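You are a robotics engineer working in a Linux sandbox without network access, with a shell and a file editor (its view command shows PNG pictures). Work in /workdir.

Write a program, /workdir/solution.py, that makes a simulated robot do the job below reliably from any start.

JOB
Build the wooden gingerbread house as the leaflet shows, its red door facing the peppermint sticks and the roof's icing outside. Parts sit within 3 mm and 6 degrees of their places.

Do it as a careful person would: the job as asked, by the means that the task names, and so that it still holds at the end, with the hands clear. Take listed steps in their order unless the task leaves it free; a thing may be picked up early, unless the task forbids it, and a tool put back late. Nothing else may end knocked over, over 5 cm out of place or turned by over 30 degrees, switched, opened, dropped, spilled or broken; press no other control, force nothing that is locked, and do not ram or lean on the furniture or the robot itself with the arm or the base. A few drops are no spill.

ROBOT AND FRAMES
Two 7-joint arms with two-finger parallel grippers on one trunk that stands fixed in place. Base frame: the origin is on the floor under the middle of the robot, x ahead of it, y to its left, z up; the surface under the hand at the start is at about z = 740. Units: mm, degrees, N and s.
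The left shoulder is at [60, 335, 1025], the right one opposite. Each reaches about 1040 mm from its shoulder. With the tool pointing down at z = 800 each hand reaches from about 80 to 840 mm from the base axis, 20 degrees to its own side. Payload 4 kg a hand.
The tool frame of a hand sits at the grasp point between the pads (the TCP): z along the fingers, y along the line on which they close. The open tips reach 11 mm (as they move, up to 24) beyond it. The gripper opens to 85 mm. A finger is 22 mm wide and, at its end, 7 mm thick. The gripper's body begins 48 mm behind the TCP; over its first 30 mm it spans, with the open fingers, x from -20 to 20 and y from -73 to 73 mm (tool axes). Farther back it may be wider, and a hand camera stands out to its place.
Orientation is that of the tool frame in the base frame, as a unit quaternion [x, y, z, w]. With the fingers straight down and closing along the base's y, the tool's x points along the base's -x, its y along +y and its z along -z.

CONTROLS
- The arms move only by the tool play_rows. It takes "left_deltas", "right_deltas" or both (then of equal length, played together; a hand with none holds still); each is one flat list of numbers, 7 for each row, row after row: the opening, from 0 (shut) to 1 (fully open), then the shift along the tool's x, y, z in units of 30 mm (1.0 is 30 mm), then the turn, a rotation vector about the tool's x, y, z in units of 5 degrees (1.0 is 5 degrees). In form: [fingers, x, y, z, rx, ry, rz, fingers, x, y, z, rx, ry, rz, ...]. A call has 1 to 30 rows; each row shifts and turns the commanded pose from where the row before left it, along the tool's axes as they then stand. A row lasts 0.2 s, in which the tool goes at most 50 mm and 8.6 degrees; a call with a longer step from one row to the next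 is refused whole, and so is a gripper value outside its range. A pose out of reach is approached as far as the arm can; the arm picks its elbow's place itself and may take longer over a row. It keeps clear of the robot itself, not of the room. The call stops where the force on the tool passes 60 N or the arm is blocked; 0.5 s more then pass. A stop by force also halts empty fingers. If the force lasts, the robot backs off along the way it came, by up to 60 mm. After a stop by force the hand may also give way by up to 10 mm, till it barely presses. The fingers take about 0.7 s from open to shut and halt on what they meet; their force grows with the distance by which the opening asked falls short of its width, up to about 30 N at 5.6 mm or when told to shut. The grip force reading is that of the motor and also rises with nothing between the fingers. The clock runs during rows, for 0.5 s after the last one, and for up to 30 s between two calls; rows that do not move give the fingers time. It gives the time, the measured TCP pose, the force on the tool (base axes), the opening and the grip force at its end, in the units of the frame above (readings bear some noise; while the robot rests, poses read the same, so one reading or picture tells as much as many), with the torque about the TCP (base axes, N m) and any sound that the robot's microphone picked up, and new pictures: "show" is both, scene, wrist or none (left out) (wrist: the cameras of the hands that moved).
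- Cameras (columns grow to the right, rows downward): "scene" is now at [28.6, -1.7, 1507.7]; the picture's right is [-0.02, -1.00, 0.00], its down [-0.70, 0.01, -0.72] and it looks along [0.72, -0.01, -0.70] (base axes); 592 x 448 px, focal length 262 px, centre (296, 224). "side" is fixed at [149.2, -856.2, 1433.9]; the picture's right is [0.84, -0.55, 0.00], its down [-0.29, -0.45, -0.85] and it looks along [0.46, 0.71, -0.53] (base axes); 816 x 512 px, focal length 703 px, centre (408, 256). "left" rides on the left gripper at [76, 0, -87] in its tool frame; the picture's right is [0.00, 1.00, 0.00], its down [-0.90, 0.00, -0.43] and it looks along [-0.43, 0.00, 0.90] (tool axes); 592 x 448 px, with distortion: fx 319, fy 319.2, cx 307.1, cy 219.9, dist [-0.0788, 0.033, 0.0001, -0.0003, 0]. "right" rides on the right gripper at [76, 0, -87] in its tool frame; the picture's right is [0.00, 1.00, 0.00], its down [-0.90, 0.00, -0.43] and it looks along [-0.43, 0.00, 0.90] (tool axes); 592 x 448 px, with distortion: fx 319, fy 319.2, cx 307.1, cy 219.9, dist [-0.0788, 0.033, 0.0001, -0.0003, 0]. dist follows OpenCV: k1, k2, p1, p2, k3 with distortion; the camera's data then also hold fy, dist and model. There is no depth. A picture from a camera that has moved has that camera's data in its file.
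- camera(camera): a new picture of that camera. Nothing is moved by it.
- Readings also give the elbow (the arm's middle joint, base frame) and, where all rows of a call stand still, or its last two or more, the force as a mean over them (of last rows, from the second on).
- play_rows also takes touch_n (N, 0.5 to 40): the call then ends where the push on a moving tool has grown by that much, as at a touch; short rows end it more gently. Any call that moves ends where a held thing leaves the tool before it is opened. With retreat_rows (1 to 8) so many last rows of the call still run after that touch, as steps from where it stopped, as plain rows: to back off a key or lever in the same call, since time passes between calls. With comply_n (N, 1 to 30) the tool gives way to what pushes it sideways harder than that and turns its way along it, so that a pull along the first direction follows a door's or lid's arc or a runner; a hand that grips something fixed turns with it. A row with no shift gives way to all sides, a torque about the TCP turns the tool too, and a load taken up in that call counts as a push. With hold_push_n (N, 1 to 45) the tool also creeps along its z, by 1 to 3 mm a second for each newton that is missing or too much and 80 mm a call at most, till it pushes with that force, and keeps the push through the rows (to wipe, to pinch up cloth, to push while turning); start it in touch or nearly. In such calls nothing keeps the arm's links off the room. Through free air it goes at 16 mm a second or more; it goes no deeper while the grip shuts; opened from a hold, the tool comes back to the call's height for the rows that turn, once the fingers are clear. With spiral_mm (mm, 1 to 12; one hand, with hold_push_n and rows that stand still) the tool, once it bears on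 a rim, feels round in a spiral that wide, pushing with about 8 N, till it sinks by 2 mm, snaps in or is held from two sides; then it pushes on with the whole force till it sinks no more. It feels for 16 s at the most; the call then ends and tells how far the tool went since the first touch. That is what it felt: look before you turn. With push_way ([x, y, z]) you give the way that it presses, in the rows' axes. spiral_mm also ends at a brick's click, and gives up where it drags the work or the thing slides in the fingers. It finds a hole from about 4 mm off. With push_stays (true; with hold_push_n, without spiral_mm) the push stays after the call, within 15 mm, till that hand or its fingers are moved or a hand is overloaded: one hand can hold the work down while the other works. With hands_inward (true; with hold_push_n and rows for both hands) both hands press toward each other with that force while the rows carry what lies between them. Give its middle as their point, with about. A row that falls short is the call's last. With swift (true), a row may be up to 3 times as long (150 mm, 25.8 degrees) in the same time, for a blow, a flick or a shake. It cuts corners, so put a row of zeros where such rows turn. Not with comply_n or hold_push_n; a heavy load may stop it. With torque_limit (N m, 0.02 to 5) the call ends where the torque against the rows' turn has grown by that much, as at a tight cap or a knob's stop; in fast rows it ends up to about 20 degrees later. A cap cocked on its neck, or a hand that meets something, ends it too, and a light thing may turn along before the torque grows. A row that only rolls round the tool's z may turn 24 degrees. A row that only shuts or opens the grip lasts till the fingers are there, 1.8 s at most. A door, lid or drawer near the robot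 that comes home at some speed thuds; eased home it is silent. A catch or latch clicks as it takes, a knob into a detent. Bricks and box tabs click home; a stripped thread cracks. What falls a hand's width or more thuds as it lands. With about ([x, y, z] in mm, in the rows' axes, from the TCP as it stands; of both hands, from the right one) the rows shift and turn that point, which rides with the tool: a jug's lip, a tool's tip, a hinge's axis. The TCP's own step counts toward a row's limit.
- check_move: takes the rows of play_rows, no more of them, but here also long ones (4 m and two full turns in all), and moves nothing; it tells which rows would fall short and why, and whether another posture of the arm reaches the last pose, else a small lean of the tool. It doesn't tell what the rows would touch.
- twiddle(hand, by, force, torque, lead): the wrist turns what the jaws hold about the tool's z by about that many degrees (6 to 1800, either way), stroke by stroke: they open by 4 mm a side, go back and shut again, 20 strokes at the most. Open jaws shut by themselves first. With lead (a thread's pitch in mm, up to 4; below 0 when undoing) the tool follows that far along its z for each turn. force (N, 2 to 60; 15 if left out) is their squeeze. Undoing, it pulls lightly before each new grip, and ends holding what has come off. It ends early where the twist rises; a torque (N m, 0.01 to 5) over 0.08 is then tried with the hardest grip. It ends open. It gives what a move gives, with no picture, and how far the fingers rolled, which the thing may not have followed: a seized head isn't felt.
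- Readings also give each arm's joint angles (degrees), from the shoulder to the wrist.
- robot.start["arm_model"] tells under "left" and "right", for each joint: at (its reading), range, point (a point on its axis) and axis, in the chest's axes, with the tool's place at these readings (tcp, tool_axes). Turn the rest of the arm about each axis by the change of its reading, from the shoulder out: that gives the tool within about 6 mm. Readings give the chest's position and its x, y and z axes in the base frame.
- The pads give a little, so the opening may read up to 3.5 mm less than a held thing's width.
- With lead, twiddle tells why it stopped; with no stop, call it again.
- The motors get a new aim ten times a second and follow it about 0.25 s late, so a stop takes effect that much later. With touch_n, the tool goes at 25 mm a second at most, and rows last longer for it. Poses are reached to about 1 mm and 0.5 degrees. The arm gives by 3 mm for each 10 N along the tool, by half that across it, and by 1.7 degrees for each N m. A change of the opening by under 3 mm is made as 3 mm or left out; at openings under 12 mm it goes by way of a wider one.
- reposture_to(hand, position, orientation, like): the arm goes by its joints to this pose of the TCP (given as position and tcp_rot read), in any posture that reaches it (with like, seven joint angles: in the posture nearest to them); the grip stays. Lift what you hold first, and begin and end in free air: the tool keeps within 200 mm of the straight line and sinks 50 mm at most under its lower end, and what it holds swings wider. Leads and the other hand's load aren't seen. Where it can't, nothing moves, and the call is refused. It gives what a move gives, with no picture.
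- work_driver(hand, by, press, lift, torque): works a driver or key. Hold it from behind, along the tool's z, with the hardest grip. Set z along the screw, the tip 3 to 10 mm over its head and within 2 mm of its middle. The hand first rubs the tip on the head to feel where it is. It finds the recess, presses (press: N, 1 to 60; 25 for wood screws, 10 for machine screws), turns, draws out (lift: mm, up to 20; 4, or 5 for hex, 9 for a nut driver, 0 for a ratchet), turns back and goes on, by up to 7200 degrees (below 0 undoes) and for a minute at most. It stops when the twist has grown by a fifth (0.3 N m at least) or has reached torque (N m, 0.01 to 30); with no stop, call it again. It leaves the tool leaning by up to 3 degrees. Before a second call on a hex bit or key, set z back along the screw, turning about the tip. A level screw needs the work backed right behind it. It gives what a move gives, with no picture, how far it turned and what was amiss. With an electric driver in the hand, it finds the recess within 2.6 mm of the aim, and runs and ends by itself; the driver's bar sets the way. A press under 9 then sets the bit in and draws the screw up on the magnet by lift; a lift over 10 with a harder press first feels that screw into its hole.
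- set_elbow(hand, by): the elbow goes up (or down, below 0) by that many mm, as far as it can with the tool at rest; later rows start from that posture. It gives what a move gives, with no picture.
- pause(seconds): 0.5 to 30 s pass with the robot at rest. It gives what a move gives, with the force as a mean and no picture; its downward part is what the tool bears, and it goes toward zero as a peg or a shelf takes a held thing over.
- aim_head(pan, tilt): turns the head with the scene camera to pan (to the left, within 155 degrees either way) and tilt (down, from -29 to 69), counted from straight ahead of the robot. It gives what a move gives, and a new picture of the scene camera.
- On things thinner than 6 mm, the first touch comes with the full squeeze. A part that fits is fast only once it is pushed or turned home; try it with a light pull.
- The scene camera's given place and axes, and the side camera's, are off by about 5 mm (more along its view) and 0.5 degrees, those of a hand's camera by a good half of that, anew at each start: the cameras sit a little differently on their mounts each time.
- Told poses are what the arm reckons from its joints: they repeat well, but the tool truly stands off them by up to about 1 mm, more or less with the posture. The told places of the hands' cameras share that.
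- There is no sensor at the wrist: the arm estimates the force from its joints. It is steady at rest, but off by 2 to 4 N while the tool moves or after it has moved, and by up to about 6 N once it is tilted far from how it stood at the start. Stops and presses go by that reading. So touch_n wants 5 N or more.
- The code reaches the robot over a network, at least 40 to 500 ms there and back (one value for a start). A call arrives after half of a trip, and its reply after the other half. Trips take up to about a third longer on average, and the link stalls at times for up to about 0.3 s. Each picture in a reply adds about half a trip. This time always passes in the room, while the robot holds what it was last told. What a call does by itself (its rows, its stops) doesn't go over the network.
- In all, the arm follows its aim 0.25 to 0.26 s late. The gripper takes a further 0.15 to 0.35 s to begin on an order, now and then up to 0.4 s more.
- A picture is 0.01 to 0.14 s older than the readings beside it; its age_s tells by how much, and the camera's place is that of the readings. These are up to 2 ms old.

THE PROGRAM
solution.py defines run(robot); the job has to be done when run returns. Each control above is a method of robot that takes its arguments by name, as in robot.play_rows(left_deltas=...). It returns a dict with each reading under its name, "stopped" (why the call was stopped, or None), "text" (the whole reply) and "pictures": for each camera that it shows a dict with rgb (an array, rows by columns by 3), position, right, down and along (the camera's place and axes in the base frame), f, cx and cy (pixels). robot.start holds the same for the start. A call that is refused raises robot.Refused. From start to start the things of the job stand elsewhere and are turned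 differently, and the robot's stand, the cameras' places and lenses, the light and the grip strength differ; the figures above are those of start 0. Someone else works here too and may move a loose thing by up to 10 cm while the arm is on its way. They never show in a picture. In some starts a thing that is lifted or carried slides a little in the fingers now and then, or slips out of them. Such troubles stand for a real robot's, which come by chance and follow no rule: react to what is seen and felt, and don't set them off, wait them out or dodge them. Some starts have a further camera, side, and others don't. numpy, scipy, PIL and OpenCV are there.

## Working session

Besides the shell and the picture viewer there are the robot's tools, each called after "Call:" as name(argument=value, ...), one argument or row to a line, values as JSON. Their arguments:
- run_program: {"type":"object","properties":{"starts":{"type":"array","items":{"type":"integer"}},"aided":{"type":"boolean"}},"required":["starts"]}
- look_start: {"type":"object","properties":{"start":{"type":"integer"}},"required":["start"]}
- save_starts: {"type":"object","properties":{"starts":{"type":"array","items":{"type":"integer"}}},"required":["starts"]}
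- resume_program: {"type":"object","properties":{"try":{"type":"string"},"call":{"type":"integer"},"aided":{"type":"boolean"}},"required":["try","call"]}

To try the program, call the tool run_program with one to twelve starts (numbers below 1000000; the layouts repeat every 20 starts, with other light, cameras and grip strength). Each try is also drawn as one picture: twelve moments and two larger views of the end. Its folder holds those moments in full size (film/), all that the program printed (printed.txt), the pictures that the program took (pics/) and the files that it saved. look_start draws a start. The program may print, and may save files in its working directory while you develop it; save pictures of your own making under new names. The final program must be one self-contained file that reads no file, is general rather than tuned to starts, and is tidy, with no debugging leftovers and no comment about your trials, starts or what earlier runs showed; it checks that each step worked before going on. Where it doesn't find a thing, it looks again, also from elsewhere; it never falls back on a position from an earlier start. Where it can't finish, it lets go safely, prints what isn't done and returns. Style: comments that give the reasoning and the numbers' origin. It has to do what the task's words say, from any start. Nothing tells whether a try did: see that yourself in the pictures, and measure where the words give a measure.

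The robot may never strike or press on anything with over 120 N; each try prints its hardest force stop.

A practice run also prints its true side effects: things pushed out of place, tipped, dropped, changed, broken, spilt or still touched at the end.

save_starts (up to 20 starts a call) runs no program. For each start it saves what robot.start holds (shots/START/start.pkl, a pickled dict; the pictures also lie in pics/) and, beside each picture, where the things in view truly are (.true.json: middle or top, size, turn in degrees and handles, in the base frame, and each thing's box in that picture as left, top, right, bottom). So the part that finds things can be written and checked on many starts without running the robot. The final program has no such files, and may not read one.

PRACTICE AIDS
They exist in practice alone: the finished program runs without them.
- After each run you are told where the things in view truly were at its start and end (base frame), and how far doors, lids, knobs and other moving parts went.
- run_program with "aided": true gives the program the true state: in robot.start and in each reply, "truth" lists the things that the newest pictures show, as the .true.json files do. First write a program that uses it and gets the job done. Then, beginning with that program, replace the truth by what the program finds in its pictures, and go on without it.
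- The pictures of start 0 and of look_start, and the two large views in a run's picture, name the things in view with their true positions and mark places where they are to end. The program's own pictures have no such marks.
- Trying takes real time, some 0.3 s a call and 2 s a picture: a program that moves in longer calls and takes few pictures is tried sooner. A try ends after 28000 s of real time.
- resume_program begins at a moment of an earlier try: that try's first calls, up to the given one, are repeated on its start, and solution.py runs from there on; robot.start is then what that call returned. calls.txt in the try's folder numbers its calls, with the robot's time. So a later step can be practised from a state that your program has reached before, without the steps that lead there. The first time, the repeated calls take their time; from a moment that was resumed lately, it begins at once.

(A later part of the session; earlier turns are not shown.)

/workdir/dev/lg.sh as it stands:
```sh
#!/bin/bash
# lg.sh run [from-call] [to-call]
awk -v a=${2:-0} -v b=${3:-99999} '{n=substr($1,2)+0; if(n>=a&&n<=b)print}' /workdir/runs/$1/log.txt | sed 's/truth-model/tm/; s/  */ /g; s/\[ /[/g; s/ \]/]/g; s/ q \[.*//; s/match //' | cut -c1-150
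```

Call:
run_program(
  starts=[40,41,42,43,44,45],
  aided=true,
)

```text
start 40: the program ran to its end; ended at 985 s after 640 calls; force stops 0; side effects: none; picture: runs/015_start40/film.png
truly, at the start (base frame, mm): door gable middle [562.0, 250.0, 825.0], turned -90.0 degrees; window gable middle [614.0, 250.0, 825.0], turned -90.0 degrees; side wall panel middle [514.0, 250.0, 799.0], turned -90.0 degrees; side wall panel middle [464.0, 250.0, 799.0], turned -90.0 degrees; roof panel middle [617.0, -250.0, 801.0], turned -90.0 degrees; roof panel middle [567.0, -250.0, 801.0], turned -90.0 degrees; chimney middle [504.0, -250.0, 792.0], turned -90.0 degrees; fir tree middle [409.0, 290.0, 802.0], turned -90.0 degrees; fir tree middle [409.0, 210.0, 802.0], turned -90.0 degrees; peppermint stick middle [464.0, -195.0, 790.0], turned -90.0 degrees; peppermint stick middle [464.0, -305.0, 790.0], turned -90.0 degrees; red gumdrop middle [409.0, -305.0, 777.0], turned -90.0 degrees; yellow gumdrop middle [409.0, -195.0, 777.0], turned -90.0 degrees; green gumdrop middle [409.0, -250.0, 777.0], turned -90.0 degrees; slotted block middle [509.0, -250.0, 763.0], turned -90.0 degrees; slotted block middle [509.0, 250.0, 763.0], turned -90.0 degrees
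truly, at the end (base frame, mm): door gable middle [483.0, 0.0, 827.0], turned -90.0 degrees; window gable middle [575.0, 0.0, 827.0], turned 90.0 degrees; side wall panel middle [529.0, -50.0, 801.0], turned 0.0 degrees; side wall panel middle [529.0, 50.0, 801.0], turned 180.0 degrees; roof panel middle [531.0, 33.0, 865.0], turned 180.0 degrees; roof panel middle [530.0, -33.0, 865.0], turned 0.0 degrees; chimney middle [531.0, 0.0, 902.0], turned -90.0 degrees; fir tree middle [408.0, 291.0, 802.0], turned -90.0 degrees; fir tree middle [477.0, 99.0, 804.0], turned -90.0 degrees; peppermint stick middle [452.0, 32.0, 792.0], turned 0.0 degrees; peppermint stick middle [452.0, -32.0, 792.0], turned 0.0 degrees; red gumdrop middle [409.0, -305.0, 777.0], turned -90.0 degrees; yellow gumdrop middle [409.0, -195.0, 777.0], turned -90.0 degrees; green gumdrop middle [409.0, -250.0, 777.0], turned -90.0 degrees; slotted block middle [509.0, -250.0, 763.0], turned -90.0 degrees; slotted block middle [509.0, 250.0, 763.0], turned -90.0 degrees
practice drops: window gable, right wall, chimney, green gumdrop
practice drop; trying again
practice drop; trying again
the right wall had to be drawn clear; trying again
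the right wall had to be drawn clear; trying again
practice drop; trying again
the left hand cannot get there; trying again
the left hand cannot get there; trying again
the left hand cannot get there; trying again
the left hand cannot get there; trying again
the left hand cannot get there; trying again
the left hand cannot get there; trying again
the left hand cannot get there; trying again
the left hand cannot get there; trying again
the left hand cannot get there; trying again
the left hand cannot get there; trying again
the left hand cannot get there; trying again
the left hand cannot get there; trying again
the left hand cannot get there; trying again
Not finished: the right tree gave trouble too often. Not in place: right tree, red gumdrop, yellow gumdrop, green gumdrop.
time 985 calls 640

start 41: the program ran to its end; ended at 1012 s after 691 calls; force stops 0; side effects: none; picture: runs/015_start41/film.png
truly, at the start (base frame, mm): door gable middle [462.0, 250.0, 825.0], turned -90.0 degrees; window gable middle [514.0, 250.0, 825.0], turned -90.0 degrees; side wall panel middle [414.0, 250.0, 799.0], turned -90.0 degrees; side wall panel middle [364.0, 250.0, 799.0], turned -90.0 degrees; roof panel middle [517.0, -250.0, 801.0], turned -90.0 degrees; roof panel middle [467.0, -250.0, 801.0], turned -90.0 degrees; chimney middle [404.0, -250.0, 792.0], turned -90.0 degrees; fir tree middle [309.0, 290.0, 802.0], turned -90.0 degrees; fir tree middle [309.0, 210.0, 802.0], turned -90.0 degrees; peppermint stick middle [364.0, -195.0, 790.0], turned -90.0 degrees; peppermint stick middle [364.0, -305.0, 790.0], turned -90.0 degrees; red gumdrop middle [309.0, -305.0, 777.0], turned -90.0 degrees; yellow gumdrop middle [309.0, -195.0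, 777.0], turned -90.0 degrees; green gumdrop middle [309.0, -250.0, 777.0], turned -90.0 degrees; slotted block middle [409.0, 250.0, 763.0], turned -90.0 degrees; slotted block middle [409.0, -250.0, 763.0], turned -90.0 degrees
truly, at the end (base frame, mm): door gable middle [382.0, 0.0, 827.0], turned -90.0 degrees; window gable middle [474.0, 0.0, 827.0], turned -91.0 degrees; side wall panel middle [429.0, -50.0, 801.0], turned -180.0 degrees; side wall panel middle [429.0, 50.0, 801.0], turned -180.0 degrees; roof panel middle [429.0, 33.0, 865.0], turned -180.0 degrees; roof panel middle [429.0, -33.0, 865.0], turned 0.0 degrees; chimney middle [429.0, 0.0, 902.0], turned -90.0 degrees; fir tree middle [377.0, -97.0, 804.0], turned -90.0 degrees; fir tree middle [377.0, 98.0, 804.0], turned -90.0 degrees; peppermint stick middle [352.0, 32.0, 792.0], turned 157.0 degrees; peppermint stick middle [352.0, -31.0, 792.0], turned 57.0 degrees; red gumdrop middle [323.0, 80.0, 779.0], turned -46.0 degrees; yellow gumdrop middle [319.0, 0.0, 779.0], turned -28.0 degrees; green gumdrop middle [323.0, -80.0, 779.0], turned 0.0 degrees; slotted block middle [409.0, -250.0, 763.0], turned -90.0 degrees; slotted block middle [409.0, 250.0, 763.0], turned -90.0 degrees
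practice drops: left roof panel, left stick, right stick, yellow gumdrop
practice drop; trying again
practice drop; trying again
practice drop; trying again
practice drop; trying again
The house is built.
time 1012 calls 691

start 42: the program ran to its end; ended at 538 s after 376 calls; force stops 0; side effects: none; picture: runs/015_start42/film.png
truly, at the start (base frame, mm): door gable middle [462.0, 200.0, 825.0], turned -90.0 degrees; window gable middle [514.0, 200.0, 825.0], turned -90.0 degrees; side wall panel middle [414.0, 200.0, 799.0], turned -90.0 degrees; side wall panel middle [364.0, 200.0, 799.0], turned -90.0 degrees; roof panel middle [517.0, -300.0, 801.0], turned -90.0 degrees; roof panel middle [467.0, -300.0, 801.0], turned -90.0 degrees; chimney middle [404.0, -300.0, 792.0], turned -90.0 degrees; fir tree middle [309.0, 240.0, 802.0], turned -90.0 degrees; fir tree middle [309.0, 160.0, 802.0], turned -90.0 degrees; peppermint stick middle [364.0, -245.0, 790.0], turned -90.0 degrees; peppermint stick middle [364.0, -355.0, 790.0], turned -90.0 degrees; red gumdrop middle [309.0, -355.0, 777.0], turned -90.0 degrees; yellow gumdrop middle [309.0, -245.0, 777.0], turned -90.0 degrees; green gumdrop middle [309.0, -300.0, 777.0], turned -90.0 degrees; slotted block middle [409.0, -300.0, 763.0], turned -90.0 degrees; gingerbread house leaflet middle [759.0, -349.0, 873.0], turned -94.0 degrees
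truly, at the end (base frame, mm): door gable middle [383.0, -50.0, 827.0], turned -90.0 degrees; window gable middle [474.0, -50.0, 827.0], turned -90.0 degrees; side wall panel middle [429.0, -100.0, 801.0], turned -180.0 degrees; side wall panel middle [429.0, 0.0, 801.0], turned -180.0 degrees; roof panel middle [429.0, -17.0, 865.0], turned 180.0 degrees; roof panel middle [429.0, -83.0, 865.0], turned 0.0 degrees; chimney middle [404.0, -300.0, 792.0], turned -90.0 degrees; fir tree middle [309.0, 240.0, 802.0], turned -90.0 degrees; fir tree middle [309.0, 160.0, 802.0], turned -90.0 degrees; peppermint stick middle [364.0, -245.0, 790.0], turned -90.0 degrees; peppermint stick middle [364.0, -355.0, 790.0], turned -90.0 degrees; red gumdrop middle [309.0, -355.0, 777.0], turned -90.0 degrees; yellow gumdrop middle [309.0, -245.0, 777.0], turned -90.0 degrees; green gumdrop middle [309.0, -300.0, 777.0], turned -90.0 degrees; slotted block middle [409.0, -300.0, 763.0], turned -90.0 degrees; slotted block middle [409.0, 200.0, 763.0], turned -90.0 degrees
practice drops: left stick, right stick, red gumdrop, green gumdrop
the right roof panel does not go down into the hooks; trying again
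the right roof panel does not go down into the hooks; trying again
the right roof panel does not go down into the hooks; trying again
no finger gets at the right wall; trying again
no finger gets at the right wall; trying again
no finger gets at the right wall; trying again
no finger gets at the right wall; trying again
no finger gets at the right wall; trying again
no finger gets at the right wall; trying again
no finger gets at the right wall; trying again
no finger gets at the right wall; trying again
no finger gets at the right wall; trying again
no finger gets at the right wall; trying again
no finger gets at the right wall; trying again
no finger gets at the right wall; trying again
no finger gets at the right wall; trying again
Not finished: the right wall gave trouble too often. Not in place: right wall, chimney, left stick, right stick, left tree, right tree, red gumdrop, yellow gumdrop, green gumdrop.
time 538 calls 376

start 43: the program ran to its end; ended at 694 s after 355 calls; force stops 0; side effects: none; picture: runs/015_start43/film.png
truly, at the start (base frame, mm): door gable middle [512.0, 350.0, 825.0], turned -90.0 degrees; window gable middle [564.0, 350.0, 825.0], turned -90.0 degrees; side wall panel middle [464.0, 350.0, 799.0], turned -90.0 degrees; side wall panel middle [414.0, 350.0, 799.0], turned -90.0 degrees; roof panel middle [567.0, -150.0, 801.0], turned -90.0 degrees; roof panel middle [517.0, -150.0, 801.0], turned -90.0 degrees; chimney middle [454.0, -150.0, 792.0], turned -90.0 degrees; fir tree middle [359.0, 390.0, 802.0], turned -90.0 degrees; fir tree middle [359.0, 310.0, 802.0], turned -90.0 degrees; peppermint stick middle [414.0, -95.0, 790.0], turned -90.0 degrees; peppermint stick middle [414.0, -205.0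, 790.0], turned -90.0 degrees; red gumdrop middle [359.0, -205.0, 777.0], turned -90.0 degrees; yellow gumdrop middle [359.0, -95.0, 777.0], turned -90.0 degrees; green gumdrop middle [359.0, -150.0, 777.0], turned -90.0 degrees; slotted block middle [459.0, -150.0, 763.0], turned -90.0 degrees; slotted block middle [459.0, 350.0, 763.0], turned -90.0 degrees
truly, at the end (base frame, mm): door gable middle [432.0, 100.0, 827.0], turned -90.0 degrees; window gable middle [530.0, 100.0, 827.0], turned -90.0 degrees; side wall panel middle [483.0, 112.0, 777.0], turned -90.0 degrees; side wall panel middle [414.0, 350.0, 799.0], turned -90.0 degrees; roof panel middle [567.0, -150.0, 801.0], turned -90.0 degrees; roof panel middle [517.0, -150.0, 801.0], turned -90.0 degrees; chimney middle [454.0, -150.0, 792.0], turned -90.0 degrees; fir tree middle [359.0, 390.0, 802.0], turned -90.0 degrees; fir tree middle [359.0, 310.0, 802.0], turned -90.0 degrees; peppermint stick middle [414.0, -95.0, 790.0], turned -90.0 degrees; peppermint stick middle [414.0, -205.0, 790.0], turned -90.0 degrees; red gumdrop middle [359.0, -205.0, 777.0], turned -90.0 degrees; yellow gumdrop middle [359.0, -95.0, 777.0], turned -90.0 degrees; green gumdrop middle [359.0, -150.0, 777.0], turned -90.0 degrees; slotted block middle [459.0, -150.0, 763.0], turned -90.0 degrees; slotted block middle [459.0, 350.0, 763.0], turned -90.0 degrees
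practice drops: right wall, right roof panel, left roof panel, left stick
practice drop; trying again
the right wall had to be drawn clear; trying again
the right wall had to be drawn clear; trying again
the right wall had to be drawn clear; trying again
the right wall had to be drawn clear; trying again
the right wall had to be drawn clear; trying again
the right wall had to be drawn clear; trying again
the right wall had to be drawn clear; trying again
the right wall had to be drawn clear; trying again
the right wall had to be drawn clear; trying again
the right wall had to be drawn clear; trying again
the right wall had to be drawn clear; trying again
the right wall had to be drawn clear; trying again
Not finished: the right wall gave trouble too often. Not in place: right wall, left wall, right roof panel, left roof panel, chimney, left stick, right stick, left tree, right tree, red gumdrop, yellow gumdrop, green gumdrop.
time 694 calls 355

start 44: the program ran to its end; ended at 1084 s after 732 calls; force stops 0; side effects: pressed on wallx+ with the arm or base; picture: runs/015_start44/film.png
truly, at the start (base frame, mm): door gable middle [462.0, 250.0, 825.0], turned -90.0 degrees; window gable middle [514.0, 250.0, 825.0], turned -90.0 degrees; side wall panel middle [414.0, 250.0, 799.0], turned -90.0 degrees; side wall panel middle [364.0, 250.0, 799.0], turned -90.0 degrees; roof panel middle [517.0, -250.0, 801.0], turned -90.0 degrees; roof panel middle [467.0, -250.0, 801.0], turned -90.0 degrees; chimney middle [404.0, -250.0, 792.0], turned -90.0 degrees; fir tree middle [309.0, 290.0, 802.0], turned -90.0 degrees; fir tree middle [309.0, 210.0, 802.0], turned -90.0 degrees; peppermint stick middle [364.0, -195.0, 790.0], turned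 -90.0 degrees; peppermint stick middle [364.0, -305.0, 790.0], turned -90.0 degrees; red gumdrop middle [309.0, -305.0, 777.0], turned -90.0 degrees; yellow gumdrop middle [309.0, -195.0, 777.0], turned -90.0 degrees; green gumdrop middle [309.0, -250.0, 777.0], turned -90.0 degrees; slotted block middle [409.0, 250.0, 763.0], turned -90.0 degrees; slotted block middle [409.0, -250.0, 763.0], turned -90.0 degrees
truly, at the end (base frame, mm): door gable middle [382.0, 0.0, 827.0], turned -90.0 degrees; window gable middle [474.0, 0.0, 827.0], turned -90.0 degrees; side wall panel middle [429.0, -50.0, 801.0], turned 0.0 degrees; side wall panel middle [429.0, 50.0, 801.0], turned -180.0 degrees; roof panel middle [430.0, 33.0, 865.0], turned -180.0 degrees; roof panel middle [429.0, -33.0, 865.0], turned 0.0 degrees; chimney middle [430.0, 0.0, 902.0], turned -90.0 degrees; fir tree middle [377.0, -98.0, 804.0], turned 90.0 degrees; fir tree middle [377.0, 98.0, 804.0], turned -90.0 degrees; peppermint stick middle [352.0, 32.0, 792.0], turned 13.0 degrees; peppermint stick middle [352.0, -32.0, 792.0], turned -8.0 degrees; red gumdrop middle [323.0, 81.0, 779.0], turned -45.0 degrees; yellow gumdrop middle [319.0, 0.0, 779.0], turned -1.0 degrees; green gumdrop middle [323.0, -80.0, 779.0], turned 54.0 degrees; slotted block middle [409.0, -250.0, 763.0], turned -90.0 degrees; slotted block middle [409.0, 250.0, 763.0], turned -90.0 degrees
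practice drops: door gable, right wall, right tree, green gumdrop
practice drop; trying again
practice drop; trying again
stopped in row 13 (left hand): the arm was blocked (upper arm on something outside); the commanded pose is now the measured one; trying again
stopped in row 3 (left hand): the arm was blocked (upper arm on something outside); the commanded pose is now the measured one; trying again
stopped in row 3 (left hand): the arm was blocked (upper arm on something outside); the commanded pose is now the measured one; trying again
stopped in row 3 (left hand): the arm was blocked (upper arm on something outside); the commanded pose is now the measured one; trying again
stopped in row 3 (left hand): the arm was blocked (upper arm on something outside); the commanded pose is now the measured one; trying again
stopped in row 3 (left hand): the arm was blocked (upper arm on something outside); the commanded pose is now the measured one; trying again
stopped in row 3 (left hand): the arm was blocked (upper arm on something outside); the commanded pose is now the measured one; trying again
stopped in row 1 (left hand): the arm was blocked (upper arm on something outside); the commanded pose is now the measured one; trying again
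stopped in row 3 (left hand): the arm was blocked (upper arm on something outside); the commanded pose is now the measured one; trying again
stopped in row 3 (left hand): the arm was blocked; the commanded pose is now the measured one; trying again
practice drop; trying again
practice drop; trying again
The house is built.
time 1084 calls 732

start 45: the program ran to its end; ended at 593 s after 354 calls; force stops 0; side effects: none; picture: runs/015_start45/film.png
truly, at the start (base frame, mm): door gable middle [512.0, 300.0, 825.0], turned -90.0 degrees; window gable middle [564.0, 300.0, 825.0], turned -90.0 degrees; side wall panel middle [464.0, 300.0, 799.0], turned -90.0 degrees; side wall panel middle [414.0, 300.0, 799.0], turned -90.0 degrees; roof panel middle [567.0, -200.0, 801.0], turned -90.0 degrees; roof panel middle [517.0, -200.0, 801.0], turned -90.0 degrees; chimney middle [454.0, -200.0, 792.0], turned -90.0 degrees; fir tree middle [359.0, 340.0, 802.0], turned -90.0 degrees; fir tree middle [359.0, 260.0, 802.0], turned -90.0 degrees; peppermint stick middle [414.0, -145.0, 790.0], turned -90.0 degrees; peppermint stick middle [414.0, -255.0, 790.0], turned -90.0 degrees; red gumdrop middle [359.0, -255.0, 777.0], turned -90.0 degrees; yellow gumdrop middle [359.0, -145.0, 777.0], turned -90.0 degrees; green gumdrop middle [359.0, -200.0, 777.0], turned -90.0 degrees; slotted block middle [459.0, 300.0, 763.0], turned -90.0 degrees; snow base middle [449.0, 50.0, 764.0], turned -90.0 degrees
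truly, at the end (base frame, mm): door gable middle [433.0, 50.0, 827.0], turned -90.0 degrees; window gable middle [524.0, 50.0, 827.0], turned -90.0 degrees; side wall panel middle [479.0, 0.0, 801.0], turned -180.0 degrees; side wall panel middle [479.0, 100.0, 801.0], turned 180.0 degrees; roof panel middle [567.0, -200.0, 801.0], turned -90.0 degrees; roof panel middle [445.0, -40.0, 815.0], turned -10.0 degrees; chimney middle [454.0, -200.0, 792.0], turned -90.0 degrees; fir tree middle [359.0, 340.0, 802.0], turned -90.0 degrees; fir tree middle [359.0, 260.0, 802.0], turned -90.0 degrees; peppermint stick middle [414.0, -145.0, 790.0], turned -90.0 degrees; peppermint stick middle [414.0, -255.0, 790.0], turned -90.0 degrees; red gumdrop middle [359.0, -255.0, 777.0], turned -90.0 degrees; yellow gumdrop middle [359.0, -145.0, 777.0], turned -90.0 degrees; green gumdrop middle [359.0, -200.0, 777.0], turned -90.0 degrees; slotted block middle [459.0, -200.0, 763.0], turned -90.0 degrees; slotted block middle [459.0, 300.0, 763.0], turned -90.0 degrees
practice drops: right roof panel, chimney, left stick, green gumdrop
practice drop; trying again
Not finished: the right roof panel is nowhere on the table. Not in place: right roof panel, left roof panel, chimney, left stick, right stick, left tree, right tree, red gumdrop, yellow gumdrop, green gumdrop.
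time 593 calls 354
```

```bash
cd /workdir; grep -n "CHECK" runs/015_start40/log.txt | cut -c1-420 | head -12; grep -n "cannot get there" runs/015_start40/log.txt | head -1; awk '/pick right tree/{f=1} f{print; if(++n>12) exit}' runs/015_start40/log.txt | cut -c1-260
```

```text
316:[332 517] CHECK left hand would fall short: row 5, 6 (row 5: joint 6 at its end (1 is at the shoulder); short by 4.0 mm and 3.0 degrees; no clear posture reaches the last pose from here; it does with the tool turned by [0.0, -15.0, 0.0] degrees about the base axes)
347:[367 569] CHECK right hand would fall short: row 5, 6 (row 5: joint 6 at its end (1 is at the shoulder); short by 4.0 mm and 3.0 degrees; no clear posture reaches the last pose from here; it does with the tool turned by [10.0, -11.0, -4.0] degrees about the base axes)
674:[632 974] TROUBLE in insert the left hand cannot get there
[623 961] pick right tree
[625 964]    move left   at [407.99 291.46 975.9 ] err [-0.47  0.29 -0.19] 0.50 w 26.0 q [-36  17 -53 108  15  62  68]
[627 965]    fit left block match 1.00 n 559 [-0.1   0.05  0.07 -0.    0.    0.07] truth-model [ 0.65 -1.33 -0.08] yaw -90.0 tilt 0
[627 965]    fit right tree match 1.00 n 40 [ 0.23 -0.03 -0.14  0.31  0.18  0.25] truth-model [ 0.5  -1.05  0.35] yaw -90.0 tilt 0
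[627 965]    GRASP w 6/26 tip [ 0.  0. 34.] yaw 90 lean [-0.  0.] placing
[627 965] take left right tree
[628 967]    move left   at [407.57 291.41 875.13] err [-0.74  0.32 -0.  ] 0.50 w 26.0 q [-28  27 -46 117  27  46  56]
[629 969]    move left 10  at [408.37 290.92 839.93] err [ 0.08 -0.16 -0.2 ] 0.30 w 26.0 q [-24  31 -41 120  32  40  51]
[630 971]    move left 10  at [409.17 291.72 829.93] err [ 0.88  0.64 -0.2 ] 0.46 w 26.0 q [-22  32 -40 120  33  39  50]
[631 972]    move left   at [409.07 291.72 829.73] err [-0.1 -0.  -0.2] 0.08 w 5.9 q [-22  32 -40 120  33  39  50]
[632 974]    move left   at [409.07 291.42 850.63] err [ 0.   -0.31  0.9 ] 0.11 w 5.9 q [-24  30 -42 119  30  42  53]
[632 974] insert left right tree
[632 974] TROUBLE in insert the left hand cannot get there
```

```bash
cd /workdir && awk '/pick right roof/{f=1} f{print; if(++n>130) exit}' runs/015_start42/log.txt | sed 's/truth-model/tm/; s/  */ /g; s/\[ /[/g; s/ \]/]/g; s/ q \[.*//; s/match //' | cut -c1-150 | awk '/fit right roof/ {if ($1==last) next; last=$1} {print}'
```

```text
[170 227] pick right roof panel
[172 231] move left at [432.95 270.07 1014.84] err [-1.05 0.07 0.84] 0.26 w 85.1
[174 233] move right at [468.38 -266.71 929.97] err [-0.62 1.29 -0.59] 0.11 w 26.3
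[176 234] fit right block 0.89 n 913 [-6.14 -9.41 0.29 -0. 0.01 0.12] tm [1.14 -0.59 -0.29] yaw -90.0 tilt 0
[178 236] move right at [462.93 -277.52 934.23] err [0.09 -0.23 0.9] 0.20 w 26.3
[180 237] fit right block 0.89 n 920 [-0.13 -0.28 -0.06 0. 0.01 0.03] tm [1.27 -0.31 -0.22] yaw -90.0 tilt 0
[180 237] fit right roof panel 0.87 n 135 [0.03 0.23 -0.4 0.54 0.52 -0.18] tm [1.73 -0.69 -0.31] yaw -90.0 tilt 0
[180 237] GRASP w 6/26 tip [-0. 22. 42.] yaw -90 lean [0. 0.] placing
[180 237] take right right roof panel
[181 238] move right at [462.71 -277.11 883.22] err [0.01 0.43 0.02] 0.43 w 26.3
[182 240] move right 10 at [462.81 -277.81 847.92] err [0.12 -0.27 -0.28] 0.10 w 26.3
[183 242] move right 10 at [462.41 -277.51 837.92] err [-0.28 0.03 -0.28] 0.10 w 26.3
[184 243] move right at [462.51 -277.51 837.92] err [0.1 0. 0.] 0.00 w 5.9
[185 244] move right at [462.81 -277.61 858.52] err [0.3 -0.1 0.6] 0.11 w 5.9
[185 244] lay_roof right right roof panel
[187 248] move right at [406.01 -86.51 955.22] err [0.18 -0.24 0.02] 0.35 w 5.9
[189 249] fit snow base 0.84 n 1279 [-0.26 0.32 0.59 -0. 0.01 0.05] tm [1.49 -0.01 -0.13] yaw -90.0 tilt 0
[190 250] move right at [405.09 -85.92 945.47] err [-0.55 0.02 -0.3] 0.24 w 5.9
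[190 250] look_at_load right
[192 251] fit right roof panel 0.60 n 115 [-0.08 -0.33 1.31 0.24 0.02 0.02] tm [0.28 -3.87 -12.66] yaw 0.0 tilt 15
[192 251] fit snow base 0.82 n 1297 [0.09 0.17 0.12 -0. 0.01 0.] tm [1.4 -0.18 -0.26] yaw -90.0 tilt 0
[192 251] -> look_at_load 1.2583206112633434
[193 253] move right 6 at [405.99 -90.79 930.06] err [0.3 -0.12 2.17] 0.32 w 5.9
[194 255] move right 5 TOUCH at [406.09 -90.49 929.66] err [0.4 4.64 18.44] 0.34 w 5.9
[195 256] move right at [405.79 -85.39 947.16] err [0.11 0.11 -0.05] 0.27 w 5.9
[195 256] TROUBLE in lay_roof the right roof panel does not go down into the hooks
[195 256] lay_roof right right roof panel
[197 257] move right at [405.29 -85.79 957.16] err [-0.39 -0.29 -0.19] 0.50 w 5.9
[199 258] fit snow base 0.85 n 1251 [-0.09 -0.09 -0.21 0. 0.01 0.] tm [1.49 -0.09 -0.05] yaw -90.0 tilt 0
[200 259] move right at [405.84 -85.21 947.02] err [0.2 0.38 0.01] 0.32 w 5.9
[200 259] look_at_load right
[202 260] fit right roof panel 0.68 n 113 [-0.12 -0.35 1.34 0.51 0.05 -0.03] tm [-0.06 -3.63 -11.48] yaw 0.0 tilt 15
[202 260] fit snow base 0.84 n 1290 [0.11 -0.07 0.02 0. 0.02 -0.02] tm [1.39 -0.02 -0.07] yaw -90.0 tilt 0
[202 260] -> look_at_load 1.2291866527563116
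[203 262] move right 6 at [406.17 -90.98 929.97] err [0.52 -0.39 0.9] 0.25 w 5.9
[204 264] move right 5 TOUCH at [405.77 -90.28 929.77] err [0.13 4.76 17.35] 0.13 w 5.9
[205 265] move right at [405.47 -84.88 947.77] err [-0.19 0.54 -0.62] 0.03 w 5.9
[205 265] TROUBLE in lay_roof the right roof panel does not go down into the hooks
[205 265] lay_roof right right roof panel
[207 266] move right at [405.77 -84.98 958.87] err [0.11 0.44 0.46] 0.03 w 5.9
[209 267] fit snow base 0.85 n 1266 [-0.07 0.27 -0.31 -0. 0.02 -0.02] tm [1.47 -0.29 0.24] yaw -90.0 tilt 0
[210 268] move right at [404.41 -85.94 947.74] err [-1.21 -0.79 -0.34] 0.10 w 5.9
[210 268] look_at_load right
[212 269] fit right roof panel 0.68 n 113 [0.1 -0.54 1.98 0.17 0.13 0.06] tm [-0.13 -2.92 -9.88] yaw 0.0 tilt 15
[212 269] fit snow base 0.85 n 1290 [0.19 -0.26 0.41 -0. 0.02 0.02] tm [1.28 -0.03 -0.16] yaw -90.0 tilt 0
[212 269] -> look_at_load 2.219250844607245
[213 271] move right 6 at [405.64 -90.27 931.23] err [0.3 -0.05 0.63] 0.42 w 5.9
[214 273] move right 5 TOUCH at [405.34 -89.87 930.93] err [0.02 5.06 17.93] 0.52 w 5.9
[215 274] move right at [405.54 -85.57 949.43] err [0.17 -0.52 -0.49] 0.45 w 5.9
[215 274] TROUBLE in lay_roof the right roof panel does not go down into the hooks
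[215 274] hand_over right
[216 274] CHECK left hand would fall short: row 8, 9 (row 8: the arm would meet the other arm; short by 21.0 mm and 11.0 degrees; no clear posture rea
[217 274] CHECK left hand would fall short: row 8 (row 8: the arm would meet the other arm; short by 11.0 mm and 0.0 degrees; no clear posture reaches
[221 283] move right at [374.84 -210.67 892.43] err [-0.48 -0.07 0.85] 0.19 w 5.9
[224 292] move left at [321.58 -96.63 974.74] err [0.48 -0.55 0.1] 0.23 w 21.5
[228 295] best right roof panel 0.70 n 184 at [349.71 -162.8 879.66] tilt 53 tm [0.29 -0.2 -0.66] yaw 116.0 tilt 53
[229 296] move left at [333.28 -123.51 944.36] err [-0.15 0.23 0.08] 0.34 w 21.5
[231 297] fit right roof panel 0.70 n 295 [0.01 0.11 0.08 0.02 0.08 0.05] tm [0.24 0.92 -0.62] yaw 116.0 tilt 53
[231 297] GRASP w 6/22 tip [0. -10. 52.] yaw 295 lean [-47. -22.] 
[231 297] take left right roof panel
[232 298] move left at [333.79 -124.52 944.1] err [0.27 -0.32 -0.] 0.26 w 21.5
[233 300] move left 10 at [345.94 -148.65 922.4] err [0.49 0.31 -0.02] 0.29 w 21.5
[234 301] move left 10 at [348.08 -155.84 916.6] err [-0.77 0.19 0.38] 0.16 w 21.5
[235 302] move left at [348.88 -156.23 916.3] err [0.8 -0.4 -0.3] 0.10 w 5.9
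[236 304] move right at [374.63 -210.45 892.52] err [-0.2 -0. 0.1] 0.39 w 25.9
[237 305] move right at [383.73 -228.45 907.72] err [0.64 0.28 0.39] 0.00 w 25.9
[238 306] move right at [400.53 -265.65 936.92] err [-0.12 -0.64 -0.41] 0.19 w 25.9
[242 309] measure_hold left
[242 309] fit right roof panel 0.67 n 216 [0.32 0.22 -0.54 -0.1 -0.16 0.2] tm [0.57 0.41 -0.53] yaw 116.0 tilt 53
[244 315] move right at [434.57 -349.46 1015.17] err [0.57 0.54 1.17] 0.41 w 25.9
[244 315] hand_over left
[247 317] move left at [357.26 -162.68 941.36] err [1.01 -0.05 0.44] 0.14 w 5.9
[249 324] move right at [357.77 -283.46 962.67] err [0.35 0.35 -1.19] 0.19 w 25.9
[253 326] best right roof panel 0.85 n 214 at [354.24 -170.25 904.74] tilt 53 tm [0.76 1.25 -0.74] yaw 90.0 tilt 53
[254 328] move right at [355.97 -248.69 936.33] err [-0.22 0.06 0.49] 0.18 w 25.9
[256 329] fit right roof panel 0.82 n 307 [0.07 0.03 -0.04 0.19 0.08 -0.02] tm [0.83 1.24 -0.69] yaw 90.0 tilt 53
[256 329] GRASP w 6/26 tip [-0. 22. 42.] yaw -270 lean [53. -1.] placing
[256 329] take right right roof panel
[257 330] move right at [355.48 -247.58 935.5] err [-0.5 0.61 -0.52] 0.30 w 25.9
[258 332] move right 10 at [356.88 -220.08 914.5] err [0.62 0.15 -0.48] 0.29 w 25.9
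[259 333] move right 10 at [355.68 -212.48 909.2] err [-0.66 -0.24 0.24] 0.39 w 25.9
[260 334] move right at [356.28 -212.98 909.3] err [0.6 -0.5 0.1] 0.36 w 5.9
[261 335] move left at [356.83 -162.32 941.3] err [0.1 0.3 0.1] 0.17 w 21.8
[262 337] move left at [357.01 -142.42 955.99] err [0.2 0.13 -0.6] 0.20 w 21.8
[263 338] move left at [356.47 -102.81 986.69] err [-0.62 0.1 0.05] 0.20 w 21.8
[267 340] measure_hold right
[267 340] fit right roof panel 0.88 n 168 [-0.61 -0.1 0.83 0.06 0.16 -0.13] tm [0.34 0.14 -0.45] yaw 90.0 tilt 53
[269 347] move left at [434.43 269.77 1013.33] err [0.43 -0.23 -0.67] 0.32 w 21.8
[269 347] lay_roof right right roof panel
[272 356] move right at [405.48 -84.73 961.75] err [-0.04 0.72 -0.23] 0.30 w 5.9
[274 357] fit snow base 0.86 n 1278 [-0.25 0.47 -0.02 -0. 0.01 -0.02] tm [1.54 -0.5 -0.14] yaw -90.0 tilt 0
[275 358] move right at [405.72 -85.34 947.18] err [0.43 -0.36 0.03] 0.36 w 5.9
[275 358] look_at_load right
[277 359] fit right roof panel 0.73 n 115 [0.01 0.05 0.13 -0.03 -0.03 -0.09] tm [0.43 -0.45 0.76] yaw 0.0 tilt 15
[277 359] fit snow base 0.84 n 1282 [0.01 -0.27 -0.34 -0.01 0.01 -0.] tm [1.53 -0.22 0.19] yaw -90.0 tilt 0
[277 359] -> look_at_load 0.12766024339452997
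[278 361] move right 6 at [404.91 -90.71 927.82] err [-0.43 -0.26 0.2] 0.54 w 5.9
[279 364] move right 5 TOUCH at [405.21 -93.81 916.72] err [-0.1 0.81 4.68] 0.13 w 5.9
[280 365] move right at [405.21 -93.81 916.72] err [0. 0. 0.] 0.00 w 24.1
[281 369] move right at [406.21 -57.41 911.12] err [1.09 0.07 -0.37] 0.00 w 24.1
[282 370] move right at [405.81 -53.41 921.92] err [-0.4 1.16 0.17] 0.12 w 24.1
[283 372] move right at [405.61 -54.11 972.52] err [-0.2 -0.7 0.6] 0.00 w 24.1
[285 373] verify right right roof panel
[285 373] fit right roof panel 0.92 n 575 [-0.36 -0.3 0.15 -0.09 -0.17 -0.26] tm [0.93 -0.31 -0.17] yaw 0.0 tilt 50
[285 373] -> verify True
[285 373] pick left roof panel
[287 376] move right at [513.91 -276.56 938.46] err [1.2 0.85 -0.23] 0.24 w 26.6
[289 377] fit right block 0.88 n 937 [-0.18 -0.03 0.01 0. 0.01 -0.01] tm [1.45 -0.28 -0.23] yaw -90.0 tilt 0
[289 377] fit left roof panel 0.89 n 137 [0.02 1.64 0.72 1.5 0.47 0.34] tm [0.91 -2.19 -1.4] yaw -90.0 tilt 0
[289 377] GRASP w 6/26 tip [-0. 22. 42.] yaw -90 lean [0. 0.] placing
[289 377] take right left roof panel
[290 378] move right at [512.94 -277.23 882.51] err [0.39 0.23 -0.67] 0.51 w 26.6
[291 380] move right 10 at [511.04 -277.73 847.41] err [-1.49 -0.27 -0.77] 0.41 w 26.6
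```

```bash
cd /workdir && dev/lg.sh 015_start42 192 192; awk '/inspect/{c++} c>=3{print; if(++n>40) exit}' runs/015_start42/log.txt | sed 's/truth-model/tm/; s/  */ /g; s/\[ /[/g; s/ \]/]/g; s/ q \[.*//; s/match //' | cut -c1-150
```

```text
[192 251] fit right roof panel 0.60 n 115 [-0.08 -0.33 1.31 0.24 0.02 0.02] tm [0.28 -3.87 -12.66] yaw 0.0 tilt 15
[192 251] fit right roof panel 0.59 n 117 [-0.1 -0.33 1.3 0.21 0.18 0.07] tm [0.32 -3.87 -12.6] yaw 0.0 tilt 15
[192 251] fit right roof panel 0.62 n 124 [0.16 -0.8 -0.65 0.06 1.93 0.46] tm [1.5 -3.3 -9.89] yaw 0.0 tilt 15
[192 251] fit right roof panel 0.59 n 123 [-0.09 -0.79 -4.87 0.12 -0.13 -0.03] tm [0.18 -3.47 -10.88] yaw 0.0 tilt 15
[192 251] fit right roof panel 0.03 n 572 [0.17 -0.18 3.32 0.1 0.08 -0.04] tm [0.56 -4.08 1.39] yaw 0.0 tilt 15
[192 251] fit snow base 0.82 n 1297 [0.09 0.17 0.12 -0. 0.01 0.] tm [1.4 -0.18 -0.26] yaw -90.0 tilt 0
[192 251] -> look_at_load 1.2583206112633434
[309 406] inspect
[311 409] move right at [481.18 -49.85 940.87] err [-0.69 0.18 -0.12] 0.46 w 84.7
[315 414] move right at [397.96 -14.61 962.47] err [0.05 -0.1 0.4] 0.20 w 84.7
[319 419] move right at [313.98 -50.05 940.83] err [0.03 -0.02 -0.16] 0.39 w 84.7
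[321 420] fit snow base 0.91 n 1750 [0.15 0.27 0.49 -0. 0. 0.07] tm [1.06 -0.25 -0.69] yaw -90.0 tilt 0
[321 420] verify right window gable
[321 420] fit window gable 0.95 n 365 [-0.27 0.03 -1.09 0.06 -0.19 0.19] tm [1.18 -0.31 0.58] yaw -90.0 tilt 0
[321 420] -> verify True
[321 420] verify right door gable
[321 420] fit door gable 0.86 n 425 [-0.27 -0.68 -0.99 -0.07 -0.01 0.02] tm [1.68 0.46 0.26] yaw -90.0 tilt 0
[321 420] -> verify True
[321 420] verify right right wall
[321 420] fit right wall 0.07 n 27 [-0.35 -0.21 -0.28 -0.16 -0.24 0.26] tm [1.15 -0.61 -0.32] yaw -180.0 tilt 0
[321 420] look_closely right right wall
[324 430] move right at [428.29 -163.01 907.92] err [0.23 -0.69 0.56] 0.26 w 84.7
[326 431] best right wall 1.00 n 199 at [428.27 -100.25 801.3] tilt 0 tm [0.73 0.25 -0.3] yaw -180.0 tilt 0
[326 431] best right wall 0.99 n 204 at [428.3 -100.03 812.65] tilt 179 tm [0.7 0.03 -11.65] yaw -180.0 tilt 0
[326 431] best right wall 1.00 n 193 at [428.33 -100. 812.75] tilt 179 tm [0.67 -0. -11.75] yaw -180.0 tilt 0
[326 431] -> look_closely True
[326 431] -> verify False
[326 431] -> inspect False
[326 431] fetch right wall
[326 431] loose_grasps right right wall
[326 431] drag right right wall
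[326 431] poke right right wall
[326 431] -> poke False
[326 431] poke right right wall
[326 431] -> poke False
[326 431] poke right right wall
[326 431] -> poke False
[326 431] poke right right wall
[326 431] -> poke False
[326 431] poke right right wall
[326 431] -> poke False
[326 431] poke right right wall
[326 431] -> poke False
[326 431] poke right right wall
[326 431] -> poke False
[326 431] poke right right wall
[326 431] -> poke False
[326 431] poke right right wall
```

```bash
cd /workdir && grep -n "STOPPED" runs/015_start44/log.txt | head -2; awk '/PRACTICE DROP right wall/{f=1} f{print; if(++n>75) exit}' runs/015_start44/log.txt | sed 's/truth-model/tm/; s/  */ /g; s/\[ /[/g; s/ \]/]/g; s/match //' | cut -c1-170
```

```text
161:[171 261] STOPPED stopped in row 13 (left hand): the arm was blocked (upper arm on something outside); the commanded pose is now the measured one
164:[174 264] STOPPED stopped in row 3 (left hand): the arm was blocked (upper arm on something outside); the commanded pose is now the measured one
[135 208] PRACTICE DROP right wall 8 14 [22.97 65.18 162.98]
[135 208] TROUBLE in insert practice drop
[135 208] find right wall
[137 212] move left at [282.02 64.59 937.19] err [0.81 0.12 0.26] 0.30 w 85.1 q [13 18 -65 123 47 54 74]
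[141 217] move left at [421.2 -5.09 973.84] err [-0.99 0.34 -0.27] 0.16 w 85.1 q [18 34 -42 82 23 73 29]
[145 223] move left at [492.59 64.17 973.96] err [0.5 -0.31 -0.15] 0.16 w 85.1 q [20 32 -19 79 10 71 -39]
[147 224] fit snow base 0.72 n 1121 [-0.01 0.13 -0.62 0.01 -0. 0.03] tm [-0.2 0.57 0.68] yaw -90.0 tilt 0
[147 224] best right wall 0.90 n 622 at [448.21 88.23 776.95] tilt 90 tm [-0.21 -0.23 0.05] yaw -132.0 tilt 90
[147 224] best right wall 0.90 n 622 at [448.21 88.23 776.95] tilt 90 tm [-0.21 -0.23 0.05] yaw -132.0 tilt 90
[147 224] look_closely left right wall
[149 228] move left at [496.51 89.01 952.02] err [-0.12 0.78 0.11] 0.12 w 85.1 q [18 32 -18 83 10 67 -37]
[153 233] move left at [448.57 39.55 952.15] err [0.36 -0.26 0.24] 0.23 w 85.1 q [12 34 -41 86 24 69 33]
[157 239] move left at [424.68 88.06 896.94] err [-0.89 -0.17 -0.79] 0.47 w 85.1 q [-6 44 -65 100 43 65 108]
[159 240] best right wall 0.90 n 894 at [448.12 87.91 776.93] tilt 90 tm [-0.12 0.09 0.07] yaw -132.0 tilt 90
[159 240] best right wall 0.90 n 894 at [448.12 87.91 776.93] tilt 90 tm [-0.12 0.09 0.07] yaw -132.0 tilt 90
[159 240] best right wall 0.90 n 894 at [448.12 87.91 776.93] tilt 90 tm [-0.12 0.09 0.07] yaw -132.0 tilt 90
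[159 240] -> look_closely True
[159 240] fetch right wall
[159 240] loose_grasps left right wall
[161 247] move left at [489.36 124.07 836.83] err [0.04 -0.56 -0.92] 0.24 w 85.1 q [-12 53 -54 90 31 60 86]
[163 248] fit right wall 0.69 n 479 [-0.3 0.25 -0.13 -0.01 -0.21 -0.07] tm [0.17 -0.16 0.21] yaw -132.0 tilt 90
[163 248] GRASP w 66/84 tip [-5. -38. 33.] yaw 48 lean [-11. 10.] 
[163 248] take left right wall
[164 249] move left at [488.51 123.58 832.63] err [0.5 -0.34 -0.29] 0.66 w 85.1 q [-13 54 -54 91 31 60 86]
[165 252] move left 10 at [481.43 117.96 799.03] err [-0.78 0.41 0.03] 0.36 w 85.1 q [-11 56 -51 93 34 54 84]
[166 253] move left 10 at [480.54 115.55 788.93] err [-0.02 -0.17 -0.38] 0.18 w 85.1 q [-10 56 -51 94 34 53 83]
[167 255] move left at [480.74 115.56 789.13] err [0.2 0. 0.2] 0.38 w 66.1 q [-11 56 -51 94 34 52 83]
[168 256] move left at [484.22 119.57 810.53] err [-0.09 -0.08 0.08] 0.10 w 66.1 q [-12 55 -52 93 32 55 84]
[168 256] hand_over left
[171 261] STOPPED stopped in row 13 (left hand): the arm was blocked (upper arm on something outside); the commanded pose is now the measured one
[171 261] TROUBLE in hand_over stopped in row 13 (left hand): the arm was blocked (upper arm on something outside); the commanded pose is now the measured one
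[171 261] hand_over left
[174 264] STOPPED stopped in row 3 (left hand): the arm was blocked (upper arm on something outside); the commanded pose is now the measured one
[174 264] TROUBLE in hand_over stopped in row 3 (left hand): the arm was blocked (upper arm on something outside); the commanded pose is now the measured one
[174 264] hand_over left
[177 266] STOPPED stopped in row 3 (left hand): the arm was blocked (upper arm on something outside); the commanded pose is now the measured one
[177 266] TROUBLE in hand_over stopped in row 3 (left hand): the arm was blocked (upper arm on something outside); the commanded pose is now the measured one
[177 266] hand_over left
[180 268] STOPPED stopped in row 3 (left hand): the arm was blocked (upper arm on something outside); the commanded pose is now the measured one
[180 268] TROUBLE in hand_over stopped in row 3 (left hand): the arm was blocked (upper arm on something outside); the commanded pose is now the measured one
[180 268] hand_over left
[183 270] STOPPED stopped in row 3 (left hand): the arm was blocked (upper arm on something outside); the commanded pose is now the measured one
[183 270] TROUBLE in hand_over stopped in row 3 (left hand): the arm was blocked (upper arm on something outside); the commanded pose is now the measured one
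[183 270] hand_over left
[186 273] STOPPED stopped in row 3 (left hand): the arm was blocked (upper arm on something outside); the commanded pose is now the measured one
[186 273] TROUBLE in hand_over stopped in row 3 (left hand): the arm was blocked (upper arm on something outside); the commanded pose is now the measured one
[186 273] hand_over left
[189 276] STOPPED stopped in row 3 (left hand): the arm was blocked (upper arm on something outside); the commanded pose is now the measured one
[189 276] TROUBLE in hand_over stopped in row 3 (left hand): the arm was blocked (upper arm on something outside); the commanded pose is now the measured one
[189 276] hand_over left
[192 277] move left at [392.05 142.52 924.33] err [-0.53 -2.96 1.72] 1.33 w 66.1 q [-52 50 -75 121 8 32 163]
[194 283] move right at [355.68 47.64 989.37] err [0.62 3.15 0.41] 0.42 w 26.2 q [-23 40 -78 118 14 19 144]
[198 286] best right wall 0.51 n 548 at [353.62 129.61 902.06] tilt 45 tm [0.38 1.39 0.94] yaw -168.0 tilt 46
[198 286] best right wall 0.54 n 654 at [353.95 129.74 902.18] tilt 44 tm [0.05 1.26 0.82] yaw -168.0 tilt 46
[198 286] best right wall 0.54 n 532 at [353.87 129.76 902.21] tilt 45 tm [0.13 1.24 0.79] yaw -168.0 tilt 46
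[199 294] move right at [354.46 76.04 956.38] err [0.25 -0.34 0.07] 0.13 w 25.8 q [4 26 -39 118 -56 23 30]
[201 295] fit right wall 0.62 n 801 [-0.09 -0. -0. 0.09 0.1 0.41] tm [0.15 1.18 0.73] yaw -168.0 tilt 46
[201 295] fit right wall 0.72 n 378 [-0.16 -0. 0.21 0. 0.02 -0.03] tm [0.31 1.06 0.92] yaw -168.0 tilt 46
[201 295] GRASP w 6/26 tip [0. -0. 34.] yaw -163 lean [45. 0.] placing
[201 295] take right right wall
[202 297] move right at [353.63 76.42 955.68] err [-0.29 -0.03 -0.39] 0.47 w 25.8 q [4 26 -39 118 -56 23 31]
[203 299] move right 10 at [353.33 101.42 930.88] err [-0.49 0.34 -0.33] 0.41 w 25.8 q [6 33 -42 117 -60 15 35]
[204 300] move right 10 at [353.73 107.72 924.38] err [-0.06 -0.4 0.28] 0.35 w 26.2 q [6 34 -43 117 -60 13 36]
[205 302] move right at [354.13 107.72 924.68] err [0.4 0. 0.3] 0.73 w 6.1 q [5 35 -45 118 -61 12 37]
[206 304] STOPPED stopped in row 1 (left hand): the arm was blocked (upper arm on something outside); the commanded pose is now the measured one
[206 304] TROUBLE in hand_over stopped in row 1 (left hand): the arm was blocked (upper arm on something outside); the commanded pose is now the measured one
[208 305] STOPPED stopped in row 3 (left hand): the arm was blocked (upper arm on something outside); the commanded pose is now the measured one
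[210 307] STOPPED stopped in row 3 (left hand): the arm was blocked; the commanded pose is now the measured one
[212 311] move left at [434.35 315.62 1014.16] err [0.35 1.62 0.16] 0.05 w 84.0 q [-32 16 -44 99 12 70 76]
[212 311] insert right right wall
[214 316] move right at [428.53 -48.28 967.18] err [-0.83 2.3 0.42] 0.98 w 6.1 q [18 29 -30 88 15 68 99]
[216 317] fit snow base 0.55 n 1002 [-0.59 0.01 0.21 0. -0.01 -0.02] tm [0.39 0.56 0.47] yaw -90.0 tilt 0
[216 317] fit snow base 0.98 n 324 [-0.42 0.02 0.36 0. -0. 0.] tm [0.22 0.55 0.32] yaw -90.0 tilt 0
[217 321] move right at [428.64 -52.6 863.] err [-0.31 -2.04 0.86] 0.30 w 6.1 q [19 35 -26 98 19 51 97]
[218 323] move right at [428.74 -50. 862.] err [-0.22 0.52 -0.14] 0.41 w 6.1 q [15 38 -34 97 26 53 121]
[218 323] look_at_load right
```

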